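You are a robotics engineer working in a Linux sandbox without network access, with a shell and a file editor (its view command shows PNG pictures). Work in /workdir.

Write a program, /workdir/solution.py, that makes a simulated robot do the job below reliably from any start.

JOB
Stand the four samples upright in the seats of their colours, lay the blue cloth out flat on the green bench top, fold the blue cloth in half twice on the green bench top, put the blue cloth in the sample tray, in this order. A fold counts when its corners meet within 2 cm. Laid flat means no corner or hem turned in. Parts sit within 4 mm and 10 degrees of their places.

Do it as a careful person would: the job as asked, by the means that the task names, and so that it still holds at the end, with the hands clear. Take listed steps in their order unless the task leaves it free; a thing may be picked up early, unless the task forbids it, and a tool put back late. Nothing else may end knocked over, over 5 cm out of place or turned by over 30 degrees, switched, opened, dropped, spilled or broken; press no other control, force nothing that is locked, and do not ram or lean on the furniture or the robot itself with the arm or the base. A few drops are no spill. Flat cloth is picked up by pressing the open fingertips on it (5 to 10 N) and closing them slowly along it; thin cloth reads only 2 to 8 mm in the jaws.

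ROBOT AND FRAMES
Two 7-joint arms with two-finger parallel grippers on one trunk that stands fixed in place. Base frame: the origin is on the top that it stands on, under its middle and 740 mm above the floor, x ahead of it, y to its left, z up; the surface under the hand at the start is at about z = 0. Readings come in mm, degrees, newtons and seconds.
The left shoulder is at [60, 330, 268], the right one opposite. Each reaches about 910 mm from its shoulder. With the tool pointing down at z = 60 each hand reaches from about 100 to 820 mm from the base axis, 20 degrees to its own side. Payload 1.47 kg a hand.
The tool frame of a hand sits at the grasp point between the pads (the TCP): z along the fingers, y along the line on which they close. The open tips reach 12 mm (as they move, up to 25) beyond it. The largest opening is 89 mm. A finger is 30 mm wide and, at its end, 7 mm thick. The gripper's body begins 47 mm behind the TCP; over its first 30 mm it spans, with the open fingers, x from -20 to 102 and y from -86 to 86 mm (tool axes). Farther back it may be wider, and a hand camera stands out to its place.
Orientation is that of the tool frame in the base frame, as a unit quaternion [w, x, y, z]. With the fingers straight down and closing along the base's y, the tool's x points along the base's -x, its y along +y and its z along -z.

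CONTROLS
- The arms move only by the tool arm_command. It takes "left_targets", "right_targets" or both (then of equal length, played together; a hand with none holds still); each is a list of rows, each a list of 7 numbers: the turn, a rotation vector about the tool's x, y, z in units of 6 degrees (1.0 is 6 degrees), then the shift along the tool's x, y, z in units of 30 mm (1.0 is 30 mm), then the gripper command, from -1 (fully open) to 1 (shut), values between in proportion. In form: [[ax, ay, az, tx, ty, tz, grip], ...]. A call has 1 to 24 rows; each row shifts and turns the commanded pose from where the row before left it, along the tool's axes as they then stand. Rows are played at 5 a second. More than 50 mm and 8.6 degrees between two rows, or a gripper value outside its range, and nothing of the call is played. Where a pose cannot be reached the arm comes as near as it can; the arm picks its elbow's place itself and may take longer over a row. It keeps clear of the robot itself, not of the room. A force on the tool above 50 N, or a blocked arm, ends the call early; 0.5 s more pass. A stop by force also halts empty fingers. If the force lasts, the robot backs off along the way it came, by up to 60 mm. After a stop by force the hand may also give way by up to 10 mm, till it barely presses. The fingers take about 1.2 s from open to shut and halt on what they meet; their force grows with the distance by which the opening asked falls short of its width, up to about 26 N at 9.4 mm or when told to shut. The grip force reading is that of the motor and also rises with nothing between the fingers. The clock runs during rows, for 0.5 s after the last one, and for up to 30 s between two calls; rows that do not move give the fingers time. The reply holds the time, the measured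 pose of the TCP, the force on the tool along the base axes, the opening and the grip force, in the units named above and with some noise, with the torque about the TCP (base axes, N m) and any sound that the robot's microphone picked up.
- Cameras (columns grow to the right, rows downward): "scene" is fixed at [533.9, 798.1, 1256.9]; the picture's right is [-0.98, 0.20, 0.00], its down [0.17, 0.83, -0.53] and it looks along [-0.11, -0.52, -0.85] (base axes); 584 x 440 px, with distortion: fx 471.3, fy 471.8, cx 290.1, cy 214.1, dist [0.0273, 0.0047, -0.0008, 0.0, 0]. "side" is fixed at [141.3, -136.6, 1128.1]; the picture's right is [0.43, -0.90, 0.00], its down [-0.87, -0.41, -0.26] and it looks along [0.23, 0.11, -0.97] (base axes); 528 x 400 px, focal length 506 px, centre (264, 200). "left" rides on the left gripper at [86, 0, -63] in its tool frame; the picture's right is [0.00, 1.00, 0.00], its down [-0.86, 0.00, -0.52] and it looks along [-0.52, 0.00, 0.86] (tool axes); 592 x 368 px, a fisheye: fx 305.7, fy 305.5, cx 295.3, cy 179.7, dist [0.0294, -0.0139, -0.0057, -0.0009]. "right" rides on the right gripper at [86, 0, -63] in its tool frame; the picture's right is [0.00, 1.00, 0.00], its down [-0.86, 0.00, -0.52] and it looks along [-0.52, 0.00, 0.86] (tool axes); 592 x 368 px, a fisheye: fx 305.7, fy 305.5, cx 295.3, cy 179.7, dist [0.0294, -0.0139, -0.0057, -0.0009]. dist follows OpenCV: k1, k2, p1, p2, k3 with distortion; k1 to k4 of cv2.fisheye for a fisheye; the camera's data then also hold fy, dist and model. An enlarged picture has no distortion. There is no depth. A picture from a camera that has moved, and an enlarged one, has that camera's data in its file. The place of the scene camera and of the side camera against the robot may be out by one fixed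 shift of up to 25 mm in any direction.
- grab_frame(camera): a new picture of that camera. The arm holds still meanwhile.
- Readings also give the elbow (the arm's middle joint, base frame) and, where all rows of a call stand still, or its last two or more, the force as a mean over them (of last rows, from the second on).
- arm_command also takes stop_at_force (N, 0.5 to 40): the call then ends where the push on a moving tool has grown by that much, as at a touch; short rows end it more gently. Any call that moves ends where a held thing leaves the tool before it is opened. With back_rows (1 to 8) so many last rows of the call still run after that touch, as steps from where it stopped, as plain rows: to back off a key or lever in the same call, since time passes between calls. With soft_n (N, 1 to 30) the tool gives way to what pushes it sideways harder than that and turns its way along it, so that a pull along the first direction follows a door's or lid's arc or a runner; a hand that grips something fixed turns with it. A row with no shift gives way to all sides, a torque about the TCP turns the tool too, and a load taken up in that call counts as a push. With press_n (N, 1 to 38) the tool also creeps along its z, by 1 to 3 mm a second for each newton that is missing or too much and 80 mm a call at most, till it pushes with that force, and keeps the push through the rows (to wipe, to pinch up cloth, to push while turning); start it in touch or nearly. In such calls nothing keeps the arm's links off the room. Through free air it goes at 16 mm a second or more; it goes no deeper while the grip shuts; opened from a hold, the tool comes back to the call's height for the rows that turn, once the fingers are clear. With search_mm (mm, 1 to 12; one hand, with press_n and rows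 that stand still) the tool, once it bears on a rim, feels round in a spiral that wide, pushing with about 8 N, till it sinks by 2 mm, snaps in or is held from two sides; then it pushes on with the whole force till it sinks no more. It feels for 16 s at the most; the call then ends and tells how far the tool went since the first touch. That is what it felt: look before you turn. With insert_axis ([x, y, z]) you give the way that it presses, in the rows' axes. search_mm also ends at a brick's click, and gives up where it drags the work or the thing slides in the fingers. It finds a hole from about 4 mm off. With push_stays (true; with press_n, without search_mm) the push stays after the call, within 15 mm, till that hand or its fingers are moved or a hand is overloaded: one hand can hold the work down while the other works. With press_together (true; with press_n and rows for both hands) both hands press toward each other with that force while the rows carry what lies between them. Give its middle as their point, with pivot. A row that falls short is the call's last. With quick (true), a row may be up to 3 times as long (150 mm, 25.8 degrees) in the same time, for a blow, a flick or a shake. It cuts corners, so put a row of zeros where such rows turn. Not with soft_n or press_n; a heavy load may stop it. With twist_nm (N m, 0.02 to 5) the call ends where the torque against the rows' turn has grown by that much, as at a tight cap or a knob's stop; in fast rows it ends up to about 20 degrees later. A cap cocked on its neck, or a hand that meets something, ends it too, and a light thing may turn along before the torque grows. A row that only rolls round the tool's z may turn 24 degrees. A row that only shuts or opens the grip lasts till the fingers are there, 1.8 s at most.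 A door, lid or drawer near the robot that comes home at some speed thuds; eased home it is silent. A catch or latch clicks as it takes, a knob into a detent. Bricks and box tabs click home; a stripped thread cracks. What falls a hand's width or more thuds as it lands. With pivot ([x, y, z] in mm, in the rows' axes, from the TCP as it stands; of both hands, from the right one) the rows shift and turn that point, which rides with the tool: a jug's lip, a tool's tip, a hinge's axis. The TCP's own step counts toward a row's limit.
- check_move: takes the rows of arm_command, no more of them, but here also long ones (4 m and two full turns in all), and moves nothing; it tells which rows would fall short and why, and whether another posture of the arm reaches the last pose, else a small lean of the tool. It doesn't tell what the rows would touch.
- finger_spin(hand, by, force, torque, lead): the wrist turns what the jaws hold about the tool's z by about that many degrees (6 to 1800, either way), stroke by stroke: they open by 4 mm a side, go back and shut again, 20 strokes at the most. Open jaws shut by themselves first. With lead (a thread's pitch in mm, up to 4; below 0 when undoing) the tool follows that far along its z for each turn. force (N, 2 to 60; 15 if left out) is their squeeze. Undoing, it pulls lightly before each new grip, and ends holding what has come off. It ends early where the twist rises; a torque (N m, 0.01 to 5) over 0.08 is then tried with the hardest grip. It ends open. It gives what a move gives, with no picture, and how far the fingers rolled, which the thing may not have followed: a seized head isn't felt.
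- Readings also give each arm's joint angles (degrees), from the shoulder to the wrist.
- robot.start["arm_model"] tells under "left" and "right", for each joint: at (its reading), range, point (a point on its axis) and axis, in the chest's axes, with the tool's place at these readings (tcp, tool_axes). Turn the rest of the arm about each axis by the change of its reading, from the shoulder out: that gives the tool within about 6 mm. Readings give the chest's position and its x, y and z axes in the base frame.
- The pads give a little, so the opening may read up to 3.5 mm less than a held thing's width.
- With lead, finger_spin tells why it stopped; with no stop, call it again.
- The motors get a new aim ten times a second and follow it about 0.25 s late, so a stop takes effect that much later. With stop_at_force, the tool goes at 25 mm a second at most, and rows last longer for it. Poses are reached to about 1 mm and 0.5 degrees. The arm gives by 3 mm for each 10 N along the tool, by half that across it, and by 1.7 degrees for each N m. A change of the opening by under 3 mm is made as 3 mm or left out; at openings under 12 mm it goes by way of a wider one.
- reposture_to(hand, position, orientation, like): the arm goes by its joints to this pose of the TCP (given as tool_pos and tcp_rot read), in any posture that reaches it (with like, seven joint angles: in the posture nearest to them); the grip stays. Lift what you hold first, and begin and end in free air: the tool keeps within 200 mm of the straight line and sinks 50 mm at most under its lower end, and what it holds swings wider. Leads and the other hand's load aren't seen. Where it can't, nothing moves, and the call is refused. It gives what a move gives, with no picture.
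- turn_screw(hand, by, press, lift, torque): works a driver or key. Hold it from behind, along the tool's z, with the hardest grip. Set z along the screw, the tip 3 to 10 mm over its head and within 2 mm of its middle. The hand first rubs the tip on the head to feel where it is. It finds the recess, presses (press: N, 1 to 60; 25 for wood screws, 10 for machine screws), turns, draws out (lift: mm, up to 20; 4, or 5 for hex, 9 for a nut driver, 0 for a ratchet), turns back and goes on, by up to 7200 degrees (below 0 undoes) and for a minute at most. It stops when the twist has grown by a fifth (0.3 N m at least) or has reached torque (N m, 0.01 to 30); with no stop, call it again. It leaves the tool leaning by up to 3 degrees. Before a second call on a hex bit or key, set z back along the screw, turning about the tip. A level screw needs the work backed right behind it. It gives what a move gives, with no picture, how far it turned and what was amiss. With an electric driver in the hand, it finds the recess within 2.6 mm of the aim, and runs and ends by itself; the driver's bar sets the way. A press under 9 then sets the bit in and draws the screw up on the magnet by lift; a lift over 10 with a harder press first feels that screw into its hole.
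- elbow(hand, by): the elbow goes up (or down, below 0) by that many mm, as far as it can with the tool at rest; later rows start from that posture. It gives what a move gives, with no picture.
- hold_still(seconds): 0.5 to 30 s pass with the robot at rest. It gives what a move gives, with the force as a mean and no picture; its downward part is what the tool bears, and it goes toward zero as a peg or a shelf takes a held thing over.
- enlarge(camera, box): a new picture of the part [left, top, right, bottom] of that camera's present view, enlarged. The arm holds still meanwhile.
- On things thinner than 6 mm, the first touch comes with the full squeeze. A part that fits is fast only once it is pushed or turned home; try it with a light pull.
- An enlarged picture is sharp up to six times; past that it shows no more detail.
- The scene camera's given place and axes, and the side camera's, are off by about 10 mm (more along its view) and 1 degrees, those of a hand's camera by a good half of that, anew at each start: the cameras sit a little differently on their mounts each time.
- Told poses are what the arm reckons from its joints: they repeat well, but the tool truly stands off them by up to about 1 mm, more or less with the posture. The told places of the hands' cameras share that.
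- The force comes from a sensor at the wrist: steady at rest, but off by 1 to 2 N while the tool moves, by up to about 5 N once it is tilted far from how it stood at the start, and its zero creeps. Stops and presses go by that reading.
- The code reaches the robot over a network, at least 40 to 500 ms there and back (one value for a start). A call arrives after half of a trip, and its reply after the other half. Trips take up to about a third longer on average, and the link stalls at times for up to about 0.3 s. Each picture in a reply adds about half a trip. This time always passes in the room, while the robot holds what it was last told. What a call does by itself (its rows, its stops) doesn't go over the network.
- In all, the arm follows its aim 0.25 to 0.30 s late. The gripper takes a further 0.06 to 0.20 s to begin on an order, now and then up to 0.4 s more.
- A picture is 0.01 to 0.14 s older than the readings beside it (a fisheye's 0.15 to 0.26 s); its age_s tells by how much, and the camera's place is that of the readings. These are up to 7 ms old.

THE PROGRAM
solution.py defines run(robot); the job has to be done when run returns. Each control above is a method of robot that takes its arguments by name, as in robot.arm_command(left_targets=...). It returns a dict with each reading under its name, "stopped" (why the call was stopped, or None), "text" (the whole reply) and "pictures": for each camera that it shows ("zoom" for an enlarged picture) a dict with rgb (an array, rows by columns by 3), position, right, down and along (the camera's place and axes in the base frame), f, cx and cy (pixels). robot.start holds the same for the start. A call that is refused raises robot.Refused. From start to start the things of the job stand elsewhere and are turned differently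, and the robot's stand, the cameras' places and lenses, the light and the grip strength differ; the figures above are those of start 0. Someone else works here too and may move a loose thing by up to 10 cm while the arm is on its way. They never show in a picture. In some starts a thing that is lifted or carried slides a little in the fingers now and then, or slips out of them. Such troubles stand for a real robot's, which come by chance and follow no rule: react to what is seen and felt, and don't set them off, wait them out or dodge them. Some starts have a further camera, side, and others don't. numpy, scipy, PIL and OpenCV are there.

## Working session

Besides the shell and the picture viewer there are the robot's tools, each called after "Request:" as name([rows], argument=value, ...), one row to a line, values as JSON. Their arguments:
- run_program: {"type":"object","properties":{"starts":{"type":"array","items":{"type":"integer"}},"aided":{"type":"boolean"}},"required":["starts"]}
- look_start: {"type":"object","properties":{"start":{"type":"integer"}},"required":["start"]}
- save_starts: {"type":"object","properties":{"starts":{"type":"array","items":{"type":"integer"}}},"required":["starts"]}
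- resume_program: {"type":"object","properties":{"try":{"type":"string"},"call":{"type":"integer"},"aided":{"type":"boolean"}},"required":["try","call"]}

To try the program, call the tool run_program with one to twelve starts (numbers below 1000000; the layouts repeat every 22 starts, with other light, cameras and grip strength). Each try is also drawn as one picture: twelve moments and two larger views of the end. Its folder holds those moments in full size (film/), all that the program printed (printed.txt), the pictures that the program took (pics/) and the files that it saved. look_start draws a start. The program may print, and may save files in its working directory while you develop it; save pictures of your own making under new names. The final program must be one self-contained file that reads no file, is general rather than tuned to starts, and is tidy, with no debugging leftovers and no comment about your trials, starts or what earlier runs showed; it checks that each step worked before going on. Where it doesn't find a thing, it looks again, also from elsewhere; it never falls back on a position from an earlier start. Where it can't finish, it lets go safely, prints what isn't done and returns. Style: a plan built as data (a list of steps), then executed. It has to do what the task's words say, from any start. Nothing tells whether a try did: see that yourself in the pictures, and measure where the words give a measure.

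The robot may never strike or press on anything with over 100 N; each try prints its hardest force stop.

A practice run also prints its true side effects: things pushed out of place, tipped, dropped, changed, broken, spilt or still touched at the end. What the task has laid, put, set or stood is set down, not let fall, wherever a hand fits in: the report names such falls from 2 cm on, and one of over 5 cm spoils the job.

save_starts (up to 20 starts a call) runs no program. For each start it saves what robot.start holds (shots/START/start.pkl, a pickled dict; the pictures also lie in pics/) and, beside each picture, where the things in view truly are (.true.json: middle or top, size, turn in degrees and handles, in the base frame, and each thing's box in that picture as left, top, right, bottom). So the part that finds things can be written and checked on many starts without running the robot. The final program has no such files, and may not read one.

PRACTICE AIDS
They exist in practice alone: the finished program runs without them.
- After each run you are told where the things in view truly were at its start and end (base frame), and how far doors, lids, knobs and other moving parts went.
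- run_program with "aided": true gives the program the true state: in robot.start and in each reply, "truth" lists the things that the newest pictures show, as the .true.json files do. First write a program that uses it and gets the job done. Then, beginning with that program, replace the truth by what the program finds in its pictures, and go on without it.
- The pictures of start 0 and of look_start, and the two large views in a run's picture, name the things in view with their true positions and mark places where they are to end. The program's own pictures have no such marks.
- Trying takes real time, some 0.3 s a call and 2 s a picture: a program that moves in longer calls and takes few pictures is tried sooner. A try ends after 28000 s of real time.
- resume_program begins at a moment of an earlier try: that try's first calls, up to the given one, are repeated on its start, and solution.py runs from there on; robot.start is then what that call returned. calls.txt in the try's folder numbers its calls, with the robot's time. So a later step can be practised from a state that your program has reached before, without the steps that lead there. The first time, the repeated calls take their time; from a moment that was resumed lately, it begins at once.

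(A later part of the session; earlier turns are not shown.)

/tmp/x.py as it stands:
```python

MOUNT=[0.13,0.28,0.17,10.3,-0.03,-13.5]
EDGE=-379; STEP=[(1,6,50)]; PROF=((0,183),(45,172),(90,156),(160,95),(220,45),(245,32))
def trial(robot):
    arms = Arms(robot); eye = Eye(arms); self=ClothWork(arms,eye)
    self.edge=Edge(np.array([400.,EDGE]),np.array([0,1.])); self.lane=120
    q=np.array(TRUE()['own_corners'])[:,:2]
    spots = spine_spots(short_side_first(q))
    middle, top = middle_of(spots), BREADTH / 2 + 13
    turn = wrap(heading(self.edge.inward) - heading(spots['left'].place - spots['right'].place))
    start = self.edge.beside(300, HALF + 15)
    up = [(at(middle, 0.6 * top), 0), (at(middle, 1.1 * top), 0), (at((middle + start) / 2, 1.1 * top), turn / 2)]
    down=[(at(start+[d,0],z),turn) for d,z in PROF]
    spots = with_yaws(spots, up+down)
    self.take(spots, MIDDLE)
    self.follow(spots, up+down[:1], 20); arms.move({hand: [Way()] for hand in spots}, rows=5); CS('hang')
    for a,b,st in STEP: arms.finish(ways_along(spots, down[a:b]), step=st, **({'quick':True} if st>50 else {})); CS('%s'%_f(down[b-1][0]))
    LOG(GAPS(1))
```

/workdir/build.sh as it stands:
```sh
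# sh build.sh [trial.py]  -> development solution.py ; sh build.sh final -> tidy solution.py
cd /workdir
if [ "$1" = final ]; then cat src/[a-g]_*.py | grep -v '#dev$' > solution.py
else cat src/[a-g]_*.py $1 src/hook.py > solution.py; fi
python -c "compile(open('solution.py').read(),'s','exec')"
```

```bash
cd /workdir; cat src/e_shape.py; cat src/g_plan.py src/hook.py
```

```text
# ---------------------------------------------------------------- seeing the cloth

LENGTH, BREADTH = 390, 312
HALF = LENGTH / 2

# its place, the way into the cloth, the angle that the cloth fills round it, and its index in the outline
Corner = namedtuple('Corner', 'place inward angle index')
# its ends, anticlockwise, the outline along it, its length, and which of its ends are corners
Hem = namedtuple('Hem', 'ends points length cornered')


class Edge(namedtuple('Edge', 'place inward')):
    """The bench's right edge: a place on it, and the way into the bench."""

    def depth(self, points):
        return (points - self.place) @ self.inward

    def beside(self, x, depth):
        along = across(self.inward)
        return self.place + along * (x - self.place[0]) / along[0] + depth * self.inward


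def bench_edge(view):
    """The straight line at which the green top ends on the right, or None."""
    grid = Grid([430, -450], 180, 1.5)
    r, g, b = np.moveaxis(cv2.GaussianBlur(view.plan(grid, 0).astype(np.float32), (0, 0), 1), -1, 0)
    green = g - np.maximum(r, b)
    _, labels, sizes, _ = cv2.connectedComponentsWithStats(np.uint8(green > 0.45 * np.percentile(green[-60:], 70)))
    rows = (labels == 1 + np.argmax(sizes[1:, cv2.CC_STAT_AREA])).argmax(0)
    points = grid.place(np.c_[np.arange(grid.size), rows - 0.5])
    fit = cv2.fitLine(points.astype(np.float32), cv2.DIST_L1, 0, 0.01, 0.001)[:, 0].astype(float)
    edge = Edge(fit[2:], across(fit[:2]) * np.sign(fit[0]))
    straight = np.mean((abs(edge.depth(points)) < 3) & (rows > 0))
    LOG('edge', edge, straight)  #dev
    return edge if straight > 0.55 and edge.inward[1] > 0.97 else None


class Shape:
    """The cloth's outline on the bench near a place; it runs anticlockwise, and is empty if no cloth is there."""

    def __init__(self, view, near, edge, level):
        self.grid = Grid(near, 400, 1.5)
        r, g, b = np.moveaxis(cv2.GaussianBlur(view.rgb.astype(np.float32), (0, 0), 0.8), -1, 0)
        blue = view.plan(self.grid, level, (b - g) / (r + g + b + 30))
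        x, y = np.moveaxis(self.grid.points(), -1, 0)
        clear_of_mast = (x > 80) | (y < -60) & (x > -40) | (y > 200)
        mask = np.uint8((blue > 0.03) & clear_of_mast & (edge.depth(self.grid.points()) > 0))
        mask = cv2.morphologyEx(mask, cv2.MORPH_OPEN, np.ones((3, 3)))
        contours = cv2.findContours(mask, cv2.RETR_EXTERNAL, cv2.CHAIN_APPROX_NONE)[0]
        outlines = [self.grid.place(c[::-1, 0]) for c in contours if cv2.contourArea(c) > 2000]
        self.outline = max(outlines, key=lambda o: self.grid.fill(o)[blue > 0.12].sum(), default=np.zeros((0, 2)))
        self.mask = self.grid.fill(self.outline) if outlines else 0 * mask
        self.body = self.grid.points()[self.mask > 0]
        self.spread = len(self.body) * self.grid.step ** 2 / (LENGTH * BREADTH)
        self.light = cv2.GaussianBlur(np.log(view.plan(self.grid, level, r + g + b) + 10), (0, 0), 0.8)

    @cached_property
    def depth(self):
        return depth_inside(self.mask, self.grid.step)

    def creases(self):
        """The places well inside the outline where the shading shows a tuck or the edge of a layer."""
        slope = np.hypot(*np.gradient(self.light, self.grid.step))
        return self.grid.points()[(slope > 0.03) & (self.depth > 12)]

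    def sample(self, image, points):
        column, row = np.moveaxis(np.clip(np.round(self.grid.cell(points)).astype(int), 0, self.grid.size - 1), -1, 0)
        return image[row, column]

    def angles(self, radius):
        """The angle that the cloth fills within a radius, at each point of the outline."""
        disc = norm(Grid([0, 0], radius, self.grid.step).points()) <= radius
        return 360 * self.sample(correlate(self.mask.astype(np.float32), disc / disc.sum()), self.outline)

    @cached_property
    def corners(self):
        near, far = self.angles(24), self.angles(50)
        found = []
        for index in np.argsort(near + far / 2):
            place = self.outline[index]
            if near[index] + far[index] / 2 < 228 and all(norm(place - corner.place) > 30 for corner in found):
                inward = unit(self.body[norm(self.body - place) < 40].mean(0) - place)
                found.append(Corner(place, inward, far[index], index))
        return found

    def straight_run(self, corner, sense):
        """The outline from just past a corner on, forward or back, as far as it runs straight."""
        points = np.roll(self.outline, -corner.index, 0)[sense * np.arange(len(self.outline) // 2)]
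        points = points[np.argmax(norm(points - corner.place) > 22):]
        for end in range(10, len(points), 2):
            bow = abs((points[:end] - points[0]) @ across(unit(points[end] - points[0])))
            if bow.max() > 5 + 0.025 * norm(points[end] - points[0]):
                return points[:max(bow.argmax(), end - 25) + 1]
        return points

    def hems(self):
        """The straight edges that begin at what looks like one of the cloth's own corners."""
        square = []
        for corner in self.corners:
            runs = [self.straight_run(corner, sense) for sense in (1, -1)]
            if min(norm(run[-1] - run[0]) for run in runs) > 50:
                ways = [unit(run[:70][-1] - run[0]) for run in runs]
                if abs(wrap(heading(ways[1]) - heading(ways[0]) - 92)) < 17:
                    tip = runs[0][0] + ways[0] * np.linalg.solve(np.transpose(ways), runs[1][0] - runs[0][0])[0]
                    square.append((tip, runs))
        hems = []
        for tip, runs in square:
            for run, sense in zip(runs, (1, -1)):
                others = [other for other, _ in square if norm(other - run[-1]) < 35]
                ends = [tip, others[0] if others else run[-1]]
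                hems.append(Hem(ends[::sense], run, norm(ends[1] - tip), [True, bool(others)][::sense]))
        return hems

    def quad(self):
        """Where the four straight lines that fit the outline best meet, anticlockwise."""
        points = cv2.boxPoints(cv2.minAreaRect(self.outline.astype(np.float32))).astype(float)
        for width in (45, 15, 6):
            lines = []
            for a, b in zip(points, np.roll(points, -1, 0)):
                along, aside = ((self.outline - a) @ np.array([unit(b - a), across(unit(b - a))]).T).T
                near = self.outline[(abs(aside) < width) & (along > 15) & (along < norm(b - a) - 15)]
                fit = cv2.fitLine(np.vstack([near, a, b]).astype(np.float32), cv2.DIST_HUBER, 2, 0.01, 0.01)[:, 0]
                lines.append(np.r_[across(fit[:2]), -across(fit[:2]) @ fit[2:]])
            meets = np.cross(lines, np.roll(lines, 1, 0))
            points = meets[:, :2] / meets[:, 2:]
        return points

    def bluntness(self, points):
        """By how many degrees the outline near each point is blunter than a corner that lies out."""
        angles, distances = self.angles(24), norm(np.asarray(points)[:, None] - self.outline)
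        return np.array([max(0, angles[some < max(30, some.min() + 5)].min() - 127) for some in distances])

    def shortfall(self, points):
        """How far the points lie from the outline."""
        return norm(np.asarray(points)[:, None] - self.outline).min(1)

    def bow(self, quad):
        """How far a quad's sides stray from the outline, their ends left out."""
        return self.shortfall(np.linspace(quad, np.roll(quad, -1, 0), 12)[1:-1].reshape(-1, 2)).max()


def sides(quad):
    return norm(np.roll(quad, -1, 0) - quad)


# ---------------------------------------------------------------- the job

RETRIES = 2

# what the step is for, what does and checks it, and the step to go back to if it fails
Step = namedtuple('Step', 'name action back', defaults=(None,))


def make_plan(samples, cloth):
    seating = [Step(f'stand the {sample.name} in its seat', partial(samples.stand, sample)) for sample in SAMPLES]
    first, flat = seating[0].name, 'lay the cloth flat'
    return [*seating,
            Step('find room for the cloth', lambda: cloth.find_room(samples.tray)),
            Step(flat, cloth.spread),
            Step('fold the cloth once', cloth.fold_lengthwise, flat),
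            Step('fold the cloth again', cloth.fold_across, flat),
            Step('check the tray', samples.confirm, first),
            Step('put the cloth in the tray', lambda: cloth.put_in(samples.tray), flat),
            Step('check the samples', samples.confirm, first),
            Step('check the cloth in the tray', lambda: cloth.check_in(samples.tray), flat)]


def let_go_safely(arms):
    """Sets down what the hands hold, and lifts them clear."""
    for hand in HANDS:
        if arms.asked[hand] == 0:
            arms.go(hand, Way(at(arms.place(hand), 30)), stop_at_force=4)
            arms.finish({hand: [Way(opening=arms.opening(hand) + 20)]}, rows=4)
        arms.go(hand, Way(at(arms.place(hand), max(arms.place(hand)[2], 150))))


def run(robot):
    arms = Arms(robot)
    eye = Eye(arms)
    plan = make_plan(SampleWork(arms, eye), ClothWork(arms, eye))
    names = [step.name for step in plan]
    index, retries = 0, RETRIES
    while index < len(plan):
        step = plan[index]
        try:
            LOG('STEP', step.name, 't%.0f' % arms.readings['t'])  #dev
            step.action()
            index += 1
        except (Failure, robot.Refused, ValueError, cv2.error) as trouble:
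            print(f'Could not {step.name}: {trouble}')
            LOG('TROUBLE', step.name, trouble, '' if isinstance(trouble, Failure) else traceback.format_exc()[-700:])  #dev
            let_go_safely(arms)
            if not retries:
                print('Not done:', '; '.join(names[index:]))
                return
            retries -= 1
            index = names.index(step.back or step.name)
    print('Done.')


import pickle, time, traceback, os
_T0 = time.time(); _S = {'n': 0, 'truth': {}, 'pic': 0}
def _f(x):
    if isinstance(x, np.ndarray): return '[' + ','.join(_f(v) for v in x) + ']'
    if isinstance(x, (float, np.floating)): return ('%.2f' if abs(x) < 2 else '%.1f' if abs(x) < 100 else '%.0f') % x
    if isinstance(x, dict): return '{' + ' '.join('%s:%s' % (k, _f(v)) for k, v in x.items()) + '}'
    if isinstance(x, (list, tuple)): return '(' + ','.join(_f(v) for v in x) + ')'
    return str(x)
def LOG(*a):
    open('log.txt', 'a').write('#%d ' % _S['n'] + ' '.join(_f(x) for x in a) + '\n')
def TRUE(name='blue cloth'):
    return _S['truth'].get(name)
def CLOTH():
    c = TRUE()
    return c and (np.array(c['own_corners']).astype(int).tolist(), c['lies_open'], c['top_z'])
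def ST(arms, tag, *hands):
    r = arms.readings
    LOG(tag, 't%.0f' % r['t'], *[(arms.place(h).round().astype(int), np.round(r[h + '_wrist_force']).astype(int), r[h + '_opening']) for h in hands])
def CHECK(arms, paths, options):
    r = arms.readings
    if r['stopped'] and 'stop_at_force' not in options: LOG('  STOPPED', r['stopped'])
    elif not r['stopped'] and 'short' in r['text']: LOG('  TEXT', [l for l in r['text'].split(chr(10)) if 'short' in l][0][:330])
    elif not r['stopped'] and 'press_n' not in options and not any(arms.ahead.values()):
        for h, p in paths.items():
            e = norm(arms.place(h) - p[-1, :3])
            if e > 8: LOG('  short', round(e), h, p[-1, :4], np.round(r[h + '_joint angles']).astype(int))
class _Proxy:
    def __init__(s, robot):
        s._r = robot; s.start = robot.start; s.Refused = robot.Refused; s._take(robot.start)
    def _take(s, r):
        for t in r.get('truth') or []:
            if 'centre' in t: _S['truth'][t['name']] = t
    def __getattr__(s, name):
        def f(**k):
            r = getattr(s._r, name)(**k); _S['n'] += 1; s._take(r)
            if name in ('grab_frame', 'enlarge'):
                pic = r['pictures'].get('zoom') or r['pictures'][k['camera']]
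                pickle.dump({'pic': pic, 'truth': dict(_S['truth']), 'state': {a: b for a, b in r.items() if a != 'pictures'}}, open('p%03d.pkl' % _S['n'], 'wb'))
                cv2.imwrite('p%03d.jpg' % _S['n'], pic['rgb'][:, :, ::-1], [1, 93])
            return r
        return f
_run = globals().get('trial') or run
def run(robot):
    try: _run(_Proxy(robot))
    except Exception: LOG('CRASH', traceback.format_exc()[-900:])
    LOG('END real %.0f' % (time.time() - _T0))
def near_truth(p):
    if not TRUE(): return ''
    C=np.array(TRUE()['own_corners'])[:,:2]; d=norm(C-p); return '%d@%d'%(d.argmin(),d.min())
def GAPS(n):
    if not TRUE(): return ''
    C=np.array(TRUE()['own_corners'])
    if n==2: return np.array([norm(C[i]-C[j]) for i,j in combinations(range(4),2)]).round().astype(int)
    return min(([C[a]-C[b],C[c]-C[d]] for a,b,c,d in((0,1,3,2),(0,3,1,2))),key=lambda g:norm(g).sum())
def CS(tag):
    if TRUE(): LOG('  ', tag, np.array(TRUE()['own_corners']).round().astype(int))
```

```bash
cd /workdir; sed -n 1,330p src/f_cloth.py
```

```text
# ---------------------------------------------------------------- handling the cloth

PARK = {hand: Way(np.array([300, 480 * side, 330]), pointing(180 + 30 * side), WIDE) for hand, side in SIDE.items()}
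INSET = 50  # from a corner to the grip on its hem
FARTHEST = 625  # the camera stays this side of the wall
OVERHANG = 25  # of the folded strip, over the bench's edge
MOVES = 22  # to open the cloth, at most

# Where the camera stands to look at the cloth: places to try in turn, its height and its pitch.
Post = namedtuple('Post', 'places height pitch')
OVER_LANE = Post(((330, -40), (250, -60), (400, 60), (380, 400), (150, 650)), 690, 28)
OVER_EDGE = Post(((390, -190), (330, -180), (440, -120)), 560, 38)

# The fingers close at a spot; inward is the side on which the cloth is to trail; tilt lowers the camera's side.
Spot = namedtuple('Spot', 'place inward yaw tilt', defaults=(None, 0))
# how far inside the edge; the opening at first and the inner pad's share of it; lean; press; least thickness
Pinch = namedtuple('Pinch', 'depth width share lean force least')
TIP = Pinch(48, 42, 0, (0, 0), 7, 1.2)
MIDDLE = Pinch(0, 42, 0.5, (0, 0), 7, 1.2)
ONE_HEM = Pinch(33, 37, 0, (0, 0), 6, 1.2)
FOUR_HEMS = Pinch(50, 60, 0, (5, 8), 9, 4.9)

# How far on and how high the hands are as they lay the doubled cloth. Done briskly, the hems trail before they land.
SWEEP = ((0, 183), (80, 160), (160, 95), (220, 45), (245, 32))

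# The fingertips' way in a fold: the part of its span, the height as a part of half that and in mm, and the lean.
# It comes down straight, which keeps the flap curved, so that its free corners do not droop.
PAGE_TURN = ((0.01, 0.1, 6, 60), (0.08, 0.42, 4, 60), (0.26, 0.78, 6, 30), (0.5, 1, 0, 0), (0.88, 0.24, 16, 0), (1, 0, 16, -22))


def pad_way(spot, opening, z, lean=0, share=0):
    """The hand at a spot with its fingertips at the level z; share is the inner pad's part of the opening."""
    rotation = leaning(spot.yaw, spot.inward, lean) @ spin([0, -spot.tilt, 0])
    closing = at(spot.inward, 0) * np.cos(np.radians(lean)) + UP * np.sin(np.radians(lean))
    middle = at(spot.place, z) + closing * opening * (share - 0.5)
    return Way(middle - rotation[:, 2] * tip_reach(opening), rotation, opening)


def middle_of(spots):
    return np.mean([spot.place for spot in spots.values()], 0)


def moved(spots, place, turn):
    """The spots, turned about their middle and with that at a place."""
    return {hand: Spot(place[:2] + turned(spot.place - middle_of(spots), turn), turned(spot.inward, turn),
                       spot.yaw + turn, spot.tilt) for hand, spot in spots.items()}


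def ways_along(spots, path):
    """The hands' ways that take the spots along a path of places and turns."""
    steps = [(moved(spots, place, turn), place[2]) for place, turn in path]
    return {hand: [pad_way(some[hand], 0, z - tip_reach(0))._replace(opening=None) for some, z in steps] for hand in spots}


def lifting(spots, place, turn):
    """The path on which the cloth is lifted, turned and brought to a place."""
    start = middle_of(spots)
    return [(at(start + part * (place[:2] - start), rise * place[2]), part * turn)
            for part, rise in ((0, 0.3), (0.25, 0.6), (0.5, 0.82), (0.75, 0.96), (1, 1))]


def laying(start, end, top, turn, low=30):
    """The path that lays a hanging cloth down: gentle enough for its lower edge to trail and not tuck under."""
    return [(at(np.add(start, part * np.subtract(end, start)), low + rise * (top - low)), turn)
            for part, rise in ((0, 1.07), (0, 1), (0.2, 0.88), (0.88, 0.09), (1, 0))]


def with_yaws(spots, path=()):
    """Turns each hand the one of its two ways round that spares the wrists and keeps the cameras clear."""
    def strain(choice):
        ways = ways_along(choice, [(at(middle_of(spots), 0), 0), *path])
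        twists = [np.abs(np.unwrap([twist(hand, *way[:2]) for way in ways[hand]], period=360)).max() for hand in spots]
        farthest = max((way.place + way.rotation @ CAMERA)[0] for hand in spots for way in ways[hand])
        total = sum(most + 5 * max(0, most - 160) for most in twists) + 20 * max(0, farthest - FARTHEST)
        if len(spots) == 2:
            line = spots['left'].place - spots['right'].place
            facing = sum(max(0, SIDE[hand] * toward(spot.yaw) @ unit(line)) for hand, spot in choice.items())
            total += 20 * max(0, 150 + 45 * facing + 20 * (facing > 1.2) - norm(line))
        return total

    options = ([spot._replace(yaw=heading(spot.inward) + side) for side in (90, -90)] for spot in spots.values())
    return min((dict(zip(spots, choice)) for choice in product(*options)), key=strain)


def reach_lack(hand, place):
    """How far a place on the bench lies outside the ring that a hand reaches."""
    radius = norm(place[..., :2] - SHOULDER[hand])
    return np.maximum(0, np.maximum(215 - radius, radius - 685))


def hardship(pair):
    """How badly two spots lie for the hands: out of their reach, or with the arms close together."""
    left, right = (np.linspace(SHOULDER[hand], spot.place, 20) for hand, spot in pair.items())
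    cramped = max(0, 200 - norm(left[:, None] - right).min())
    return 3 * sum(reach_lack(hand, spot.place) for hand, spot in pair.items()) + cramped


def share_out(*spots):
    return min((dict(zip(HANDS, pair)) for pair in (spots, spots[::-1])), key=hardship)


def tip_spot(corner):
    return Spot(corner.place + TIP.depth * corner.inward, corner.inward)


def hem_spots(hem):
    along = unit(hem.ends[1] - hem.ends[0])
    spots = []
    for end, cornered, sense in zip(hem.ends, hem.cornered, (1, -1)):
        place = end + sense * along * (INSET if cornered else 20)
        bow = (hem.points[norm(hem.points - place).argmin()] - place) @ across(along) * (not cornered)
        spots.append(Spot(place + (ONE_HEM.depth + bow) * across(along), across(along)))
    return share_out(*spots)


def ordered(quad, way):
    """A quad's corners, anticlockwise, from the edge that lies farthest back along a way."""
    return np.roll(quad, -np.argmin((quad + np.roll(quad, -1, 0)) @ way), 0)


def short_side_first(quad):
    return np.roll(quad, -np.argmin(sides(quad)), 0)


def full_sides(quad):
    """The sides of the flat cloth, in the order of a quad's."""
    return np.roll([BREADTH, LENGTH] * 2, np.argmin(sides(quad)))


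def tug_spots(quad, index):
    first, second = quad[index], quad[index - 3]
    along = unit(second - first)
    return share_out(*(Spot(end + 20 * across(along), across(along)) for end in (first + 35 * along, second - 35 * along)))


def spine_spots(quad):
    """Near the ends of the long middle line, and a little toward the half that will lie on top."""
    ends = share_out(*(Spot(end, None) for end in (quad[::2] + quad[1::2]) / 2))
    line = unit(ends['left'].place - ends['right'].place)
    return {hand: Spot(end.place - SIDE[hand] * 20 * line + 4 * across(line), across(line)) for hand, end in ends.items()}


class ClothWork:
    """Spreads the cloth, folds it and carries it."""

    def __init__(self, arms, eye):
        self.arms, self.eye = arms, eye
        self.edge = None
        self.lane = None
        self.shape = None
        self.tail = None

    def views(self, post):
        """Takes the hands off the cloth, and yields a view from each of a post's places."""
        right = self.arms.place('right')
        if right[1] > -150:
            self.arms.go('right', Way(at(right, max(right[2], 120))), Way(np.array([max(right[0], 330), -220, 200])))
        for place in np.array(post.places):
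            self.eye.hover(place, post.height, pitch=post.pitch, other=PARK['right'])
            yield place, self.eye.look()

    def find_room(self, tray):
        """Finds the bench's edge, and the lane: how far left the left hand may lay the cloth, clear of the tray."""
        self.lane = min(120, tray.to_base(TRAY_OUTLINE)[:, 1].min() - 75)
        self.edge = next(filter(None, (bench_edge(view) for _, view in self.views(OVER_EDGE))), None)
        if self.edge is None:
            raise Failure("the bench's edge was not found")

    def over_strip(self):
        return Post([self.edge.beside(x, depth) for x, depth in ((410, 290), (350, 330))], 560, 38)

    def look(self, post, level=2):
        """Looks at the cloth from above, and from elsewhere if it does not show: its shape."""
        for place, view in self.views(post):
            shape = Shape(view, place, self.edge, level)
            if shape.spread:
                middle, radius = cv2.minEnclosingCircle(shape.outline.astype(np.float32))
                self.shape = Shape(self.eye.zoom(at(middle, level), radius + 25), middle, self.edge, level)
                LOG('look', self.shape.spread, CLOTH())  #dev
                if self.shape.spread:
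                    return self.shape
        raise Failure('the cloth was not found')

    def holding(self, hand):
        return TIP.least <= self.arms.opening(hand) < 14

    def touch(self, pose, force):
        """Sets the fingertips on the cloth, with an idle hand out of the way: whether that went as planned.

        pose gives the hands' ways for a level of the fingertips.
        """
        arms, goals = self.arms, pose(70)
        idle = {hand: PARK[hand] for hand in HANDS if hand not in goals and not self.holding(hand)}
        apart = all(norm(a.place - b.place - 200 * (a.rotation - b.rotation)[:, 2]) > 135
                    for a, b in combinations(goals.values(), 2))
        return (apart and arms.travel(goals | idle, 95) < 6
                and arms.arrives({hand: [way] for hand, way in pose(8).items()})
                and not arms.move({hand: [Way()] for hand in goals}, rows=4, press_n=force))

    def pinch(self, spots, how):
        """Presses the fingertips on the cloth and closes them."""
        def pose(z, part=0):
            lean = np.interp(part ** 2, (0, 1), how.lean)
            return {hand: pad_way(spot, how.width * (1 - part), z, lean, how.share) for hand, spot in spots.items()}

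        arms = self.arms
        if self.touch(pose, how.force):
            steps = [pose(0, part) for part in np.linspace(0, 1, 7)[1:]]
            arms.finish({hand: [step[hand]._replace(place=at(step[hand].place, arms.place(hand)[2])) for step in steps]
                         for hand in spots}, press_n=how.force)
            arms.move({hand: [Way()] for hand in spots})
            ST(arms, 'pinched', *spots)  #dev
            return True
        return False

    def take(self, spots, how):
        """Pinches the cloth at the spots, more widely where that fails at first; lets go if it still does."""
        missing = spots
        for wider in (0, 6, 12):
            deeper = wider * (how.share == 0)
            trial = {hand: spot._replace(place=spot.place + deeper * spot.inward) for hand, spot in missing.items()}
            if not self.pinch(trial, how._replace(width=how.width + wider)):
                break
            missing = {hand: spots[hand] for hand in missing if not how.least <= self.arms.opening(hand) < 14}
            if not missing:
                return True
            self.let_go(missing, how)
        self.let_go(spots, how)
        return False

    def let_go(self, spots, how):
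        """Opens the fingers the way they closed, and lifts the hands."""
        arms, width = self.arms, how.width + 4
        places = {hand: arms.place(hand) + at(spot.inward * width * (how.share - 0.5), 0) for hand, spot in spots.items()}
        arms.finish({hand: [Way(place, opening=width)] for hand, place in places.items()}, rows=5)
        arms.finish({hand: [Way(at(place, max(place[2], 100)))] for hand, place in places.items()})

    def stroke(self, spots, length, rise=2.5, force=6):
        """Pins the cloth at the spots with one finger, and strokes outward with the other, just above it."""
        def pose(z, gap=14):
            return {hand: pad_way(spot, gap, z, -np.degrees(rise / (gap + 7))) for hand, spot in spots.items()}

        arms = self.arms
        if self.touch(pose, force):
            CS('pinned')  #dev
            levels = {hand: arms.place(hand)[2] - way.place[2] for hand, way in pose(0).items()}
            arms.move({hand: [pose(level, gap)[hand] for gap in np.linspace(14, length, 13)[1:]]
                       for hand, level in levels.items()}, press_n=force)
            CS('stroked')  #dev
        arms.move({hand: [Way(at(arms.place(hand), 100))] for hand in spots})

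    def follow(self, spots, path, step):
        """Takes the held spots along a path, to its end even if the cloth slips out: where they then are."""
        self.arms.finish(ways_along(spots, path), step=step, quick=step > 50)
        return moved(spots, *path[-1])

    def set_down(self, spots, path, step, how):
        """Lets the hanging cloth come to rest at the start of a path, lays it along the rest, and lets go."""
        self.follow(spots, path[:1], min(step, 33))
        self.arms.move({hand: [Way()] for hand in spots}, rows=5)
        self.let_go(self.follow(spots, path[1:], step), how)

    def drag(self, spot):
        """Hangs the cloth from one spot and draws it out along the bench; the left hand fetches what lies far left."""
        if reach_lack('right', spot.place) > reach_lack('left', spot.place) + 20:
            return self.fetch(spot)
        start, end = np.array([175, self.lane - 25]), np.array([570, -280])
        turn = wrap(heading(start - end) - heading(spot.inward), 180)
        up = [(at(spot.place, 150), 0), (at((spot.place + start) / 2 + [40, 0], 380), turn / 2)]
        down = laying(start, end, 465, turn)
        spots = with_yaws({'right': spot}, up + down)
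        if self.take(spots, TIP):
            self.follow(spots, up, 40)
            self.set_down(spots, down, 40, TIP)
            self.tail = unit(start - end)

    def fetch(self, spot):
        """Brings the cloth to where both hands reach it, high over the tray."""
        spots = with_yaws({'left': spot})
        path = laying((320, 60), (400, -200), 430, -50 - heading(spot.place - SHOULDER['left']))
        if self.take(spots, TIP):
            self.arms.finish({'left': self.arms.arc('left', ways_along(spots, path)['left'][0], 500)}, step=25)
            self.set_down(spots, path, 30, TIP)
        self.tail = None

    def stretch(self, spots):
        """Draws the hands apart until the cloth between them is taut: where the spots then are."""
        arms, y = self.arms, middle_of(spots)[1]
        if all(map(self.holding, HANDS)):
            arms.move({hand: [Way(arms.place(hand) * [1, 0, 1] + [0, y + SIDE[hand] * 230, 0])] for hand in HANDS},
                      step=5, stop_at_force=3)
            ST(arms, 'stretched', *HANDS)  #dev
        return {hand: spot._replace(place=arms.place(hand)[:2] - [0, SIDE[hand] * 3]) for hand, spot in spots.items()}

    def lay(self, spots, how):
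        """Hangs the cloth from two spots, stretched unless they lie on one hem, and lays it along the lane."""
        line = spots['left'].place - spots['right'].place
        turn, span = wrap(90 - heading(line)), norm(line)
        depth, width = np.ptp(turned(self.shape.outline, turn), axis=0)
        forward = how is TIP or turned(spots['left'].inward, turn)[0] < 0
        path = lifting(spots, at([370, self.lane - max(span, 380 * (how is TIP)) / 2], 410), turn)
        spots = with_yaws(spots, path + laying((150, self.lane - span / 2), (570, self.lane - span / 2), 0, turn))
        if not self.take(spots, how):
            return
        spots = self.follow(spots, path, 40)
        if how is TIP:
            spots = self.stretch(spots)
            span = norm(spots['left'].place - spots['right'].place)
            top = np.interp(span, (300, 345, 400), (385, 315, 290))
        else:
            top = np.interp(span, (230, 350), (340, 315)) if width > depth else 385
        near = 80 + np.sqrt(max(120 ** 2, 212 ** 2 - (self.lane - span - SHOULDER['right'][1]) ** 2))
        start, end = ((x, self.lane - span / 2) for x in ((150, 570) if forward else (605, near)))
        LOG('  lay', forward, span, top)  #dev
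        self.set_down(spots, laying(start, end, top, 0), 33, how)
        self.tail = unit(np.subtract(start, end))

    def heap_spot(self):
        """A spot well inside the heap that is easy to reach."""
        shape = self.shape
        depth = shape.sample(shape.depth, shape.body)
        awkward = np.minimum(reach_lack('right', shape.body), reach_lack('left', shape.body) + 40)
        awkward += np.maximum(0, 150 - norm(shape.body))
        place = shape.body[np.argmax(np.minimum(depth, 35) + 0.3 * shape.body[:, 0] - 2 * awkward)]
        inward = across(unit(place - SHOULDER['right']))
        return Spot(place + TIP.width / 2 * inward, inward)

    def open_further(self, stuck):
```

```bash
cd /workdir; sed -n 330,570p src/f_cloth.py
```

```text
    def open_further(self, stuck):
        """One move that opens the cloth: by a hem if one shows, else by two far tips, else by one."""
        shape, tail = self.shape, self.tail
        if tail is None or not shape.corners:
            return self.drag(self.heap_spot())

        def merit(hem):
            whole = all(hem.cornered) and min(abs(hem.length - np.array([BREADTH, LENGTH]))) < 22
            size = 500 - 60 * (hem.length > 345) if whole else min(hem.length, BREADTH)
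            return size + sum(hem.ends) @ tail / 20 - whole * max(shape.bluntness(hem.ends)) - hardship(hem_spots(hem))

        hems = [hem for hem in shape.hems() if 228 < hem.length < LENGTH + 20]
        tip = max(shape.corners, key=lambda corner: corner.place @ tail - 0.3 * corner.angle)
        others = [corner for corner in shape.corners if norm(tip_spot(corner).place - tip_spot(tip).place) > 200]
        if hems and not stuck:
            hem = max(hems, key=merit)
            LOG('HEM', hem.length, hem.cornered, near_truth(hem.ends[0]), near_truth(hem.ends[1]))  #dev
            self.lay(hem_spots(hem), ONE_HEM)
        elif others and not stuck:
            other = max(others, key=lambda corner: min(norm(corner.place - tip.place), 400) - corner.angle)
            LOG('ENDS', norm(other.place - tip.place), near_truth(tip.place), near_truth(other.place))  #dev
            self.lay(share_out(tip_spot(tip), tip_spot(other)), TIP)
        else:
            LOG('DRAG', near_truth(tip.place))  #dev
            self.drag(tip_spot(tip))

    def smooth_corner(self, quad, index):
        inward = unit(unit(quad[index - 1] - quad[index]) + unit(quad[index - 3] - quad[index]))
        hand = 'left' if quad[index][1] > quad[:, 1].mean() else 'right'
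        self.stroke(with_yaws({hand: Spot(quad[index] + 62 * inward, inward)}), 78)

    def slide(self, spots, shifts, step, opening=12):
        """Presses the fingertips on the cloth at the spots, and draws each along its shift."""
        arms, spots = self.arms, with_yaws(spots)
        if self.touch(lambda z: {hand: pad_way(spot, opening, z, share=0.5) for hand, spot in spots.items()}, 6):
            arms.finish({hand: [Way(arms.place(hand) + at(shifts[hand], 0))] for hand in spots}, step=step, press_n=6)
        arms.finish({hand: [Way(at(arms.place(hand), 100))] for hand in spots})

    def square_up(self, quad, _):
        """Draws the cloth's shorter diagonal out."""
        diagonals = quad[:2] - quad[2:]
        short = np.argmin(norm(diagonals))
        way, length = unit(diagonals[short]), min(3 + np.ptp(norm(diagonals)) / 3, 14)
        spots = share_out(Spot(quad[short] - 60 * way, -way), Spot(quad[short + 2] + 60 * way, way))
        self.slide(spots, {hand: -length * spot.inward for hand, spot in spots.items()}, 1.5)

    def tug_length(self, quad, index):
        """How far there is room to draw the cloth by one of its hems."""
        spots = tug_spots(quad, index)
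        for length in (45, 35, 25):
            shift = -length * spots['left'].inward
            ends = {hand: spot._replace(place=spot.place + shift) for hand, spot in spots.items()}
            x, y = (quad + shift).T
            if (max(hardship(spots), hardship(ends)) < 90 and x.min() > 130 and x.max() < FARTHEST
                    and y.max() < self.lane + 65):
                return length
        return 0

    def tug(self, quad, index):
        """Draws the cloth along the bench by one hem, which unrolls the hem that trails."""
        spots, length = tug_spots(quad, index), self.tug_length(quad, index)
        apart = unit(spots['left'].place - spots['right'].place)
        self.slide(spots, {hand: -length * spot.inward + SIDE[hand] * 3 * apart for hand, spot in spots.items()}, 5)

    def remedies(self, quad, slack):
        """What may help against each flaw of an open cloth: moves, each with its corner or hem."""
        shape, short = self.shape, full_sides(quad) - sides(quad)
        found = []
        for corner in np.flatnonzero((shape.bluntness(quad) > slack) | (shape.shortfall(quad) > 13 + slack)):
            found += [(self.smooth_corner, corner), (self.tug, (corner + 1) % 4), (self.tug, (corner + 2) % 4)]
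        for side in (0, 1):
            if short[side::2].mean() > 4 + slack or short[side::2].max() > 9 + slack:
                found += [(self.tug, side + 1), (self.tug, (side + 3) % 4)]
        if np.ptp(norm(quad[:2] - quad[2:])) > 8 + slack:
            found += [(self.square_up, 0), (self.square_up, 1)]
        return found

    def touch_up(self, slack):
        """Takes the last curls and the skew out of an open cloth: whether it then lies flat."""
        tried = []
        while self.shape.spread > 0.88:
            shape, quad = self.shape, ordered(self.shape.quad(), (1, 0))
            LOG('quad', full_sides(quad) - sides(quad), shape.shortfall(quad), shape.bluntness(quad), shape.bow(quad), np.ptp(norm(quad[:2] - quad[2:])), len(shape.creases()), [near_truth(q) for q in quad])  #dev
            if (max(abs(sides(quad) - full_sides(quad))) > 24 or shape.bow(quad) > 16
                    or max(shape.shortfall(quad)) > 35 or hardship(spine_spots(short_side_first(quad))) > 60):
                break
            needed = self.remedies(quad, slack)
            # The hem by which the cloth was laid down tends to curl, even where that hardly shows.
            first = [] if tried or self.tail is None else [(self.tug, np.argmax((quad + np.roll(quad, -1, 0)) @ self.tail))]
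            untried = [(move, index) for move, index in first + needed
                       if (move, index) not in tried and (move != self.tug or self.tug_length(quad, index))]
            if not untried or len(tried) > 5:
                return not needed
            move, index = untried[0]
            LOG('TOUCH', move.__name__, index)  #dev
            tried.append((move, index))
            move(quad, index)
            self.look(OVER_LANE)
        return False

    def spread(self):
        """Works on the cloth until it lies flat and square, with all its corners out."""
        self.tail = None
        best, idle, rounds = 0, 0, 0
        for _ in range(MOVES):
            rounds += self.look(OVER_LANE).spread > 0.94
            if self.touch_up(slack=np.clip(rounds - 2, 0, 3)):
                return
            opened = self.shape.spread
            best, idle = (opened, 0) if opened > min(best + 0.03, 0.88) or idle == 3 else (best, idle + 1)
            self.open_further(stuck=idle == 3)
        raise Failure('the cloth does not lie flat')

    def fold_lengthwise(self):
        """Lifts the cloth by its long middle line, so that the halves hang together, and lays it near the edge."""
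        spots = spine_spots(short_side_first(self.shape.quad()))
        middle = middle_of(spots)
        turn = wrap(heading(self.edge.inward) - heading(spots['left'].place - spots['right'].place))
        down = [(at(self.edge.beside(285 + on, HALF + 15), z), turn) for on, z in SWEEP]
        up = [(at(middle, 100), 0), (at(middle, 186), 0), (at((middle + down[0][0][:2]) / 2, 186), turn / 2)]
        spots = with_yaws(spots, up + down)
        if not self.take(spots, MIDDLE):
            raise Failure('the cloth could not be pinched on its middle line')
        self.follow(spots, up, 20)
        self.set_down(spots, down, 105, MIDDLE._replace(width=32, share=0))
        self.check_fold(BREADTH / 2 + 1, LENGTH)

    def draw_to_edge(self):
        """Slides the folded strip till one end hangs over the edge, where both layers can be taken by their faces."""
        for tries_left in (2, 1, 0):
            quad = ordered(self.shape.quad(), self.edge.inward)
            near, far = (quad[0] + quad[1]) / 2, (quad[2] + quad[3]) / 2
            way, lack = unit(far - near), self.edge.depth(far) - (LENGTH - OVERHANG)
            LOG('lack', lack)  #dev
            if -8 < lack < 5:
                return
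            if tries_left:
                place = far - (LENGTH - OVERHANG - 25 if lack > 0 else 35) * way
                self.slide({'right': Spot(place, across(way))}, {'right': -lack * way}, 4, opening=75)
                self.look(self.over_strip(), 4)
        raise Failure("the cloth's end does not hang over the edge")

    def grip_end(self, pose, overhang):
        """Brings one finger up under the overhanging end and closes the other on it: whether they hold it."""
        arms = self.arms
        if (arms.travel({'right': pose(-overhang - 12, 60, 60, 78), 'left': PARK['left']}, 150) < 6
                and not arms.go('right', pose(-overhang - 12, -42, 60, 78), pose(0, -42, 60, 78), pose(0, -20, 60, 60),
                                pose(0, 2, 60, 55), stop_at_force=6)):
            arms.go('right', *(pose(0, 2, 60, opening) for opening in (45, 35, 25, 15, 5, 0, 0, 0)))
            ST(arms, 'face grip', 'right'); CS('face grip')  #dev
            if self.holding('right'):
                return True
            arms.finish({'right': [pose(0, 2, 60, 55)]}, rows=5)
        ST(arms, 'NO GRIP', 'right')  #dev
        arms.finish({'right': [Way(arms.place('right') - at(55 * self.edge.inward, 0)), pose(-70, 120, 60, 55)]})
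        return False

    def fold_across(self):
        """Takes the strip's end by its faces, over the bench's edge, and lays it on the other end."""
        arms = self.arms

        def pose(along, z, lean, opening, share=1):
            return pad_way(Spot(near + (along - gap) * way, way, heading(way) + 90), opening, z, lean, share)

        for gap in (5, 10, 14):
            self.draw_to_edge()
            quad = ordered(self.shape.quad(), self.edge.inward)
            near, far = (quad[a] + 67 * unit(quad[b] - quad[a]) for a, b in ((0, 1), (3, 2)))
            way, overhang = unit(far - near), LENGTH - norm(far - near)
            LOG('across', near, far, overhang)  #dev
            if self.grip_end(pose, overhang):
                break
            self.look(self.over_strip(), 4)
        else:
            raise Failure("the cloth's end could not be gripped")
        span = LENGTH - 2 * (overhang - gap) - 4
        arms.finish({'right': [pose(part * span, low + rise * span / 2, lean, 0) for part, rise, low, lean in PAGE_TURN]},
                    step=20)
        ST(arms, 'turned', 'right'); CS('turned')  #dev
        arms.finish({'right': [pose(span, 16, -22, 14, 0)]}, rows=4)
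        arms.finish({'right': [pose(span + 25, 50, -22, 14, 0), pose(span + 25, 130, -22, 14, 0)]}, step=10)
        self.check_fold(BREADTH / 2 + 3, HALF)

    def check_fold(self, breadth, length):
        """Fails unless the cloth shows as a smooth rectangle of this size; returns its corners."""
        shape = self.look(self.over_strip(), 4)
        quad = ordered(shape.quad(), self.edge.inward)
        misfit = sides(quad) - [breadth, length] * 2
        LOG('FOLD', misfit, shape.bow(quad), shape.shortfall(quad), len(shape.creases()), GAPS(1 if length > 300 else 2))  #dev
        if max(abs(misfit)) > 11 or shape.bow(quad) > 11 or max(shape.shortfall(quad)) > 18 or len(shape.creases()) > 20:
            raise Failure("the fold's corners do not meet")
        return quad

    def put_in(self, tray):
        """Hangs the folded cloth from its four open hems and lays it on the tray's floor."""
        arms = self.arms
        quad = ordered(self.check_fold(BREADTH / 2 + 3, HALF), -self.edge.inward)
        inward = across(unit(quad[1] - quad[0]))
        hem = (quad[0] + quad[1]) / 2
        top = HALF - FOUR_HEMS.depth / 2 + 25

        def plan(sense, side):
            spot = Spot(hem + FOUR_HEMS.depth * inward, inward, heading(inward) + side)
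            back = sense * toward(tray.yaw + 90)
            ends = tray.origin + np.outer((HALF / 2 - 12, 28 - HALF / 2), back)
            path = laying(*ends, FLOOR + top, heading(back) - heading(inward), FLOOR + 32)
            return spot, path, ways_along({'left': spot}, path)['left']

        def strain(option):
            spot, _, ways = option
            return max(abs(twist('left', *way[:2])) for way in (pad_way(spot, 0, 0), *ways))

        spot, path, ways = min((plan(sense, side) for sense in (1, -1) for side in (90, -90)), key=strain)
        LOG('carry', spot, strain((spot, path, ways)), [norm(wrist('left', *w[:2])) for w in ways])  #dev
        if not self.take({'left': spot}, FOUR_HEMS):
            raise Failure('the folded cloth could not be picked up')
        self.follow({'left': spot}, [(at(spot.place + 0.3 * HALF * inward, 0.55 * top), 0),
                                     (at(hem + (HALF - 12) * inward, 1.1 * top), 0)], 20)
        ST(arms, 'hangs', 'left'); CS('hangs')  #dev
        arms.finish({'left': arms.arc('left', ways[0], top + 80)}, step=25)
        ST(arms, 'carried', 'left'); CS('carried')  #dev
        self.set_down({'left': spot}, path, 20, FOUR_HEMS._replace(width=28))

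    def check_in(self, tray):
        """Fails unless the cloth lies within the tray's rim, still folded."""
        shape = self.look(Post([tray.origin, tray.to_base([0, 60])], 480, 20), FLOOR + 4)
        quad = ordered(shape.quad(), toward(tray.yaw + 90))
        misfit = sides(quad) - [BREADTH / 2 + 3, HALF] * 2
        LOG('TRAY', misfit, shape.bow(quad), shape.shortfall(quad), len(shape.creases()), np.abs(tray.to_tray(shape.outline)).max(0), GAPS(2))  #dev
        if (np.abs(tray.to_tray(shape.outline)) > [116, 136]).any():
            raise Failure('the cloth is not in the tray')
        if max(misfit) > 14 or min(misfit) < -30 or shape.bow(quad) > 16:
            raise Failure('the cloth has not stayed folded')
```

```bash
cd /workdir; cat dev/x.sh; cat dev/e48.py; for f in dev/e4[0-7].py; do echo "== $f"; head -12 $f | cut -c1-200; done; ls -d runs/* | tail -50 | tr '\n' ' '
```

```text
# sh dev/x.sh exp.py run "PARAMS"
cd /workdir; M=$(grep -h survey runs/$2/log.txt | head -1 | grep -oE '\[[^]]*\]' | head -1)
(echo; echo "MOUNT=$M"; echo "$3"; cat dev/$1) > /tmp/x.py; sh build.sh /tmp/x.py
def trial(robot):
    arms = Arms(robot); eye = Eye(arms); cw=ClothWork(arms,eye)
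    eye.mount=np.array(MOUNT)
    place=np.array(PLACE,float); inward=unit(INWARD)
    for rep in range(REPS):
        how=Pinch(*HOW)
        spot=Spot(place+how.depth*inward,inward)
        ext=HANG
        top=ext-how.depth/2+25
        end=place+[0,0]; start=place+inward*(ext-12)
        path=[(at(spot.place+inward*0.3*ext,0.55*top),0),(at(start,1.1*top),0)]
        spots=with_yaws({'left':spot},path)
        cw.pinch(spots,how); CS('pinched')
        spots=cw.follow(spots,path,20); CS('hanging'); ST(arms,'hang','left')
        spots=cw.follow(spots,laying(start,end+inward*18,top,0,32),20); CS('laid')
        cw.let_go(spots,how._replace(width=28,share=0))
        s=cw.look(); q=s.quad(); LOG('CARRY',sides(q),q,GAPS(2))
== dev/e40.py
def trial(robot):
    arms = Arms(robot); eye = Eye(arms); cw=ClothWork(arms,eye)
    eye.mount=np.array(MOUNT); cw.tail=np.array(TAIL)
    s=cw.look()
    q = ordered(s.quad(), (1,0))
    cw.fold(MIDDLE,((q[0]+q[1])/2,(q[2]+q[3])/2),START,END)
    s=cw.look(); q=s.quad(); LOG('FOLD',sides(q),q,GAPS(1))
== dev/e41.py
def trial(robot):
    arms = Arms(robot); eye = Eye(arms); cw=ClothWork(arms,eye)
    eye.mount=np.array(MOUNT)
    s=cw.look()
    q = ordered(s.quad(), (1,0)); along=unit(q[2]+q[3]-q[0]-q[1]); mid=q.mean(0)+OFF*along+SIDEW*across(along)
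    how=Pinch(*HOW); top=196-how.width/2+34
    start,end=np.array(START,float),np.array(END,float); turn=wrap(heading(end-start)-heading(along),180)
    spots={HAND:Spot(mid,-unit(turned(end-start,-turn)))}
    path=[(at(mid,0.6*top),0),(at(mid,1.04*top),0),*laying(start,end,top,turn,34)]
    spots=with_yaws(spots,path)
    if cw.pinch(spots,how):
        sp=cw.follow(spots,path[:3],20); ST(arms,'hangs',HAND); CS('hangs'); arms.picture(HAND)
== dev/e42.py
def trial(robot):
    arms = Arms(robot); eye = Eye(arms); cw=ClothWork(arms,eye)
    arms.travel({'left':Way(np.array([400,200,120.]),pointing(270),60),'right':Way(np.array([400,-200,120.]),pointing(90),60)},200)
    for tilt,x in ((0,400),(6,400),(12,400),(6,300),(6,540),(12,540)):
        W=lambda d:{h:[pad_way(Spot(np.array([x,SIDE[h]*d/2]),np.array([1.,0]),180+90*SIDE[h],tilt),60,60,share=0.5)] for h in HANDS}
        arms.move(W(260)); arms.move(W(175))
        st=arms.move(W(50),step=4,stop_at_force=4)
        LOG(tilt,x,st,norm(arms.place('left')-arms.place('right')),[l for l in arms.readings['text'].split(chr(10)) if 'short' in l][:1])
        if tilt==0: arms.picture('scene',[150,100,400,300])
        arms.move(W(260))
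== dev/e43.py
def trial(robot):
    arms = Arms(robot); eye = Eye(arms); cw=ClothWork(arms,eye)
    eye.mount=np.array(MOUNT)
    s=cw.look()
    q = ordered(s.quad(), (1,0)); along=unit(q[2]+q[3]-q[0]-q[1]); mid=q.mean(0)+OFF*along
    how=Pinch(*HOW); top=196-how.width/2+34
    start,end=np.array(START,float),np.array(END,float); turn=wrap(heading(end-start)-heading(along),180)
    inw=-unit(turned(end-start,-turn))
    spots={h:Spot(mid+SIDE[h]*HALF*across(along),inw,heading(along)-90*SIDE[h],TILT) for h in HANDS}
    path=[(at(mid,0.6*top),0),(at(mid,1.04*top),0),*laying(start,end,top,turn,H)]
    if cw.pinch(spots,how):
        sp=cw.follow(spots,path[:3],20); ST(arms,'hangs',*HANDS); CS('hangs')
== dev/e44.py
def trial(robot):
    arms = Arms(robot); eye = Eye(arms); cw=ClothWork(arms,eye)
    arms.travel({'left':PARK['left']},200)
    C=lambda:np.array(TRUE()['own_corners'])[:,:2]
    for k,(w,F,rows,tilt,inset) in enumerate(TESTS):
        arms.picture('scene') if k==0 else None
        c=C(); along=unit(c[2]+c[3]-c[0]-c[1]); n=across(along)
        edge=min(c[:2]@n)*(1-(.5+(k-2)*45.2/392))+min(c[2:]@n)*(.5+(k-2)*45.2/392)
        u=(c[2]+c[3])/2@along-196+(k-2)*45.2
        spot=Spot(u*along+(edge+inset)*n,-along,heading(n),tilt); sp={'right':spot}
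        pose=lambda z,part=0:{'right':pad_way(spot,w*(1-part),z,0,0.5)}
        cw.touch(pose,F); c0=C(); z=arms.place('right')[2]
== dev/e45.py
def trial(robot):
    arms = Arms(robot); eye = Eye(arms); cw=ClothWork(arms,eye)
    eye.mount=np.array(MOUNT); cw.tail=np.array(TAIL)
    s=cw.look()
    q = ordered(s.quad(), (1,0)); ends=((q[0]+q[1])/2,(q[2]+q[3])/2); line=unit(ends[0]-ends[1])
    turn=wrap(90-heading(line)); y=EDGE-OVER+196; start,end=(X0,y),(X1,y); trailing=-turned([np.sign(X1-X0),0],-turn)
    spots={'left':Spot(ends[0]-INS*line,trailing),'right':Spot(ends[1]+INS*line,trailing)}
    top=156-21+34; mid=middle_of(spots)
    path=[(at(mid,0.6*top),0),(at(mid,1.1*top),0),(at((mid+start)/2,1.1*top),turn/2),*laying(start,end,top,turn,32)]
    spots=with_yaws(spots,path); LOG(spots,turn,[[round(twist(h, *w[:2])) for w in ways_along(spots, path)[h][1::2]] for h in HANDS])
    if cw.take(spots,MIDDLE):
        spots=cw.follow(spots,path,20); ST(arms,'laid',*HANDS); CS('laid')
== dev/e46.py
def tipway(p, lean, opening, side=0, yaw=180):
    """the -y finger's inner tip edge at p (side=-1: middle)"""
    R=leaning(yaw,np.array([0,1.]),lean); c=np.array([0,np.cos(np.radians(lean)),np.sin(np.radians(lean))])
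    return Way(np.array(p,float)-R[:,2]*tip_reach(opening)+c*opening*(0.5+side),R,opening)
def peek(cw,tag):
    CS(tag)
    if PEEK: cw.arms.picture('left')
def trial(robot):
    arms = Arms(robot); eye = Eye(arms); cw=ClothWork(arms,eye)
    eye.mount=np.array(MOUNT)
    x=XG; yend=-401; yfar=-10
    arms.travel({'right':tipway([x,yend-14,70],TH,55)},150)
== dev/e47.py
def tipway(p, lean, opening, side=0, yaw=180):
    """the -y finger's inner tip edge at p (side=-1: middle)"""
    R=leaning(yaw,np.array([0,1.]),lean); c=np.array([0,np.cos(np.radians(lean)),np.sin(np.radians(lean))])
    return Way(np.array(p,float)-R[:,2]*tip_reach(opening)+c*opening*(0.5+side),R,opening)
def peek(cw,tag):
    CS(tag)
    if PEEK: cw.arms.picture('left')
def trial(robot):
    arms = Arms(robot); eye = Eye(arms); cw=ClothWork(arms,eye)
    eye.mount=np.array(MOUNT)
    x=XG; yend=-401; yfar=-10
    arms.travel({'right':tipway([x,yend-14,70],TH,55)},150)
runs/063_start3 runs/064_start3 runs/065_start3 runs/066_start3 runs/067_start3 runs/068_start3 runs/069_start3 runs/070_start3 runs/071_start3 runs/072_start3 runs/073_start3 runs/074_start3 runs/075_start3 runs/076_start3 runs/077_start3 runs/078_start3 runs/079_start3 runs/080_start3 runs/081_start3 runs/082_start3 runs/083_start3 runs/084_start3 runs/085_start3 runs/086_start3 runs/087_start3 runs/088_start3 runs/089_start3 runs/090_start3 runs/091_start3 runs/092_start66 runs/092_start67 runs/092_start68 runs/092_start70 runs/093_start68 runs/094_start67 runs/095_start68 runs/096_start68 runs/097_start68 runs/098_start68 runs/099_start68 runs/100_start68 runs/101_start68 runs/102_start66 runs/102_start67 runs/102_start70 runs/102_start71 runs/102_start72 runs/102_start73 runs/102_start74 runs/102_start75 
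```

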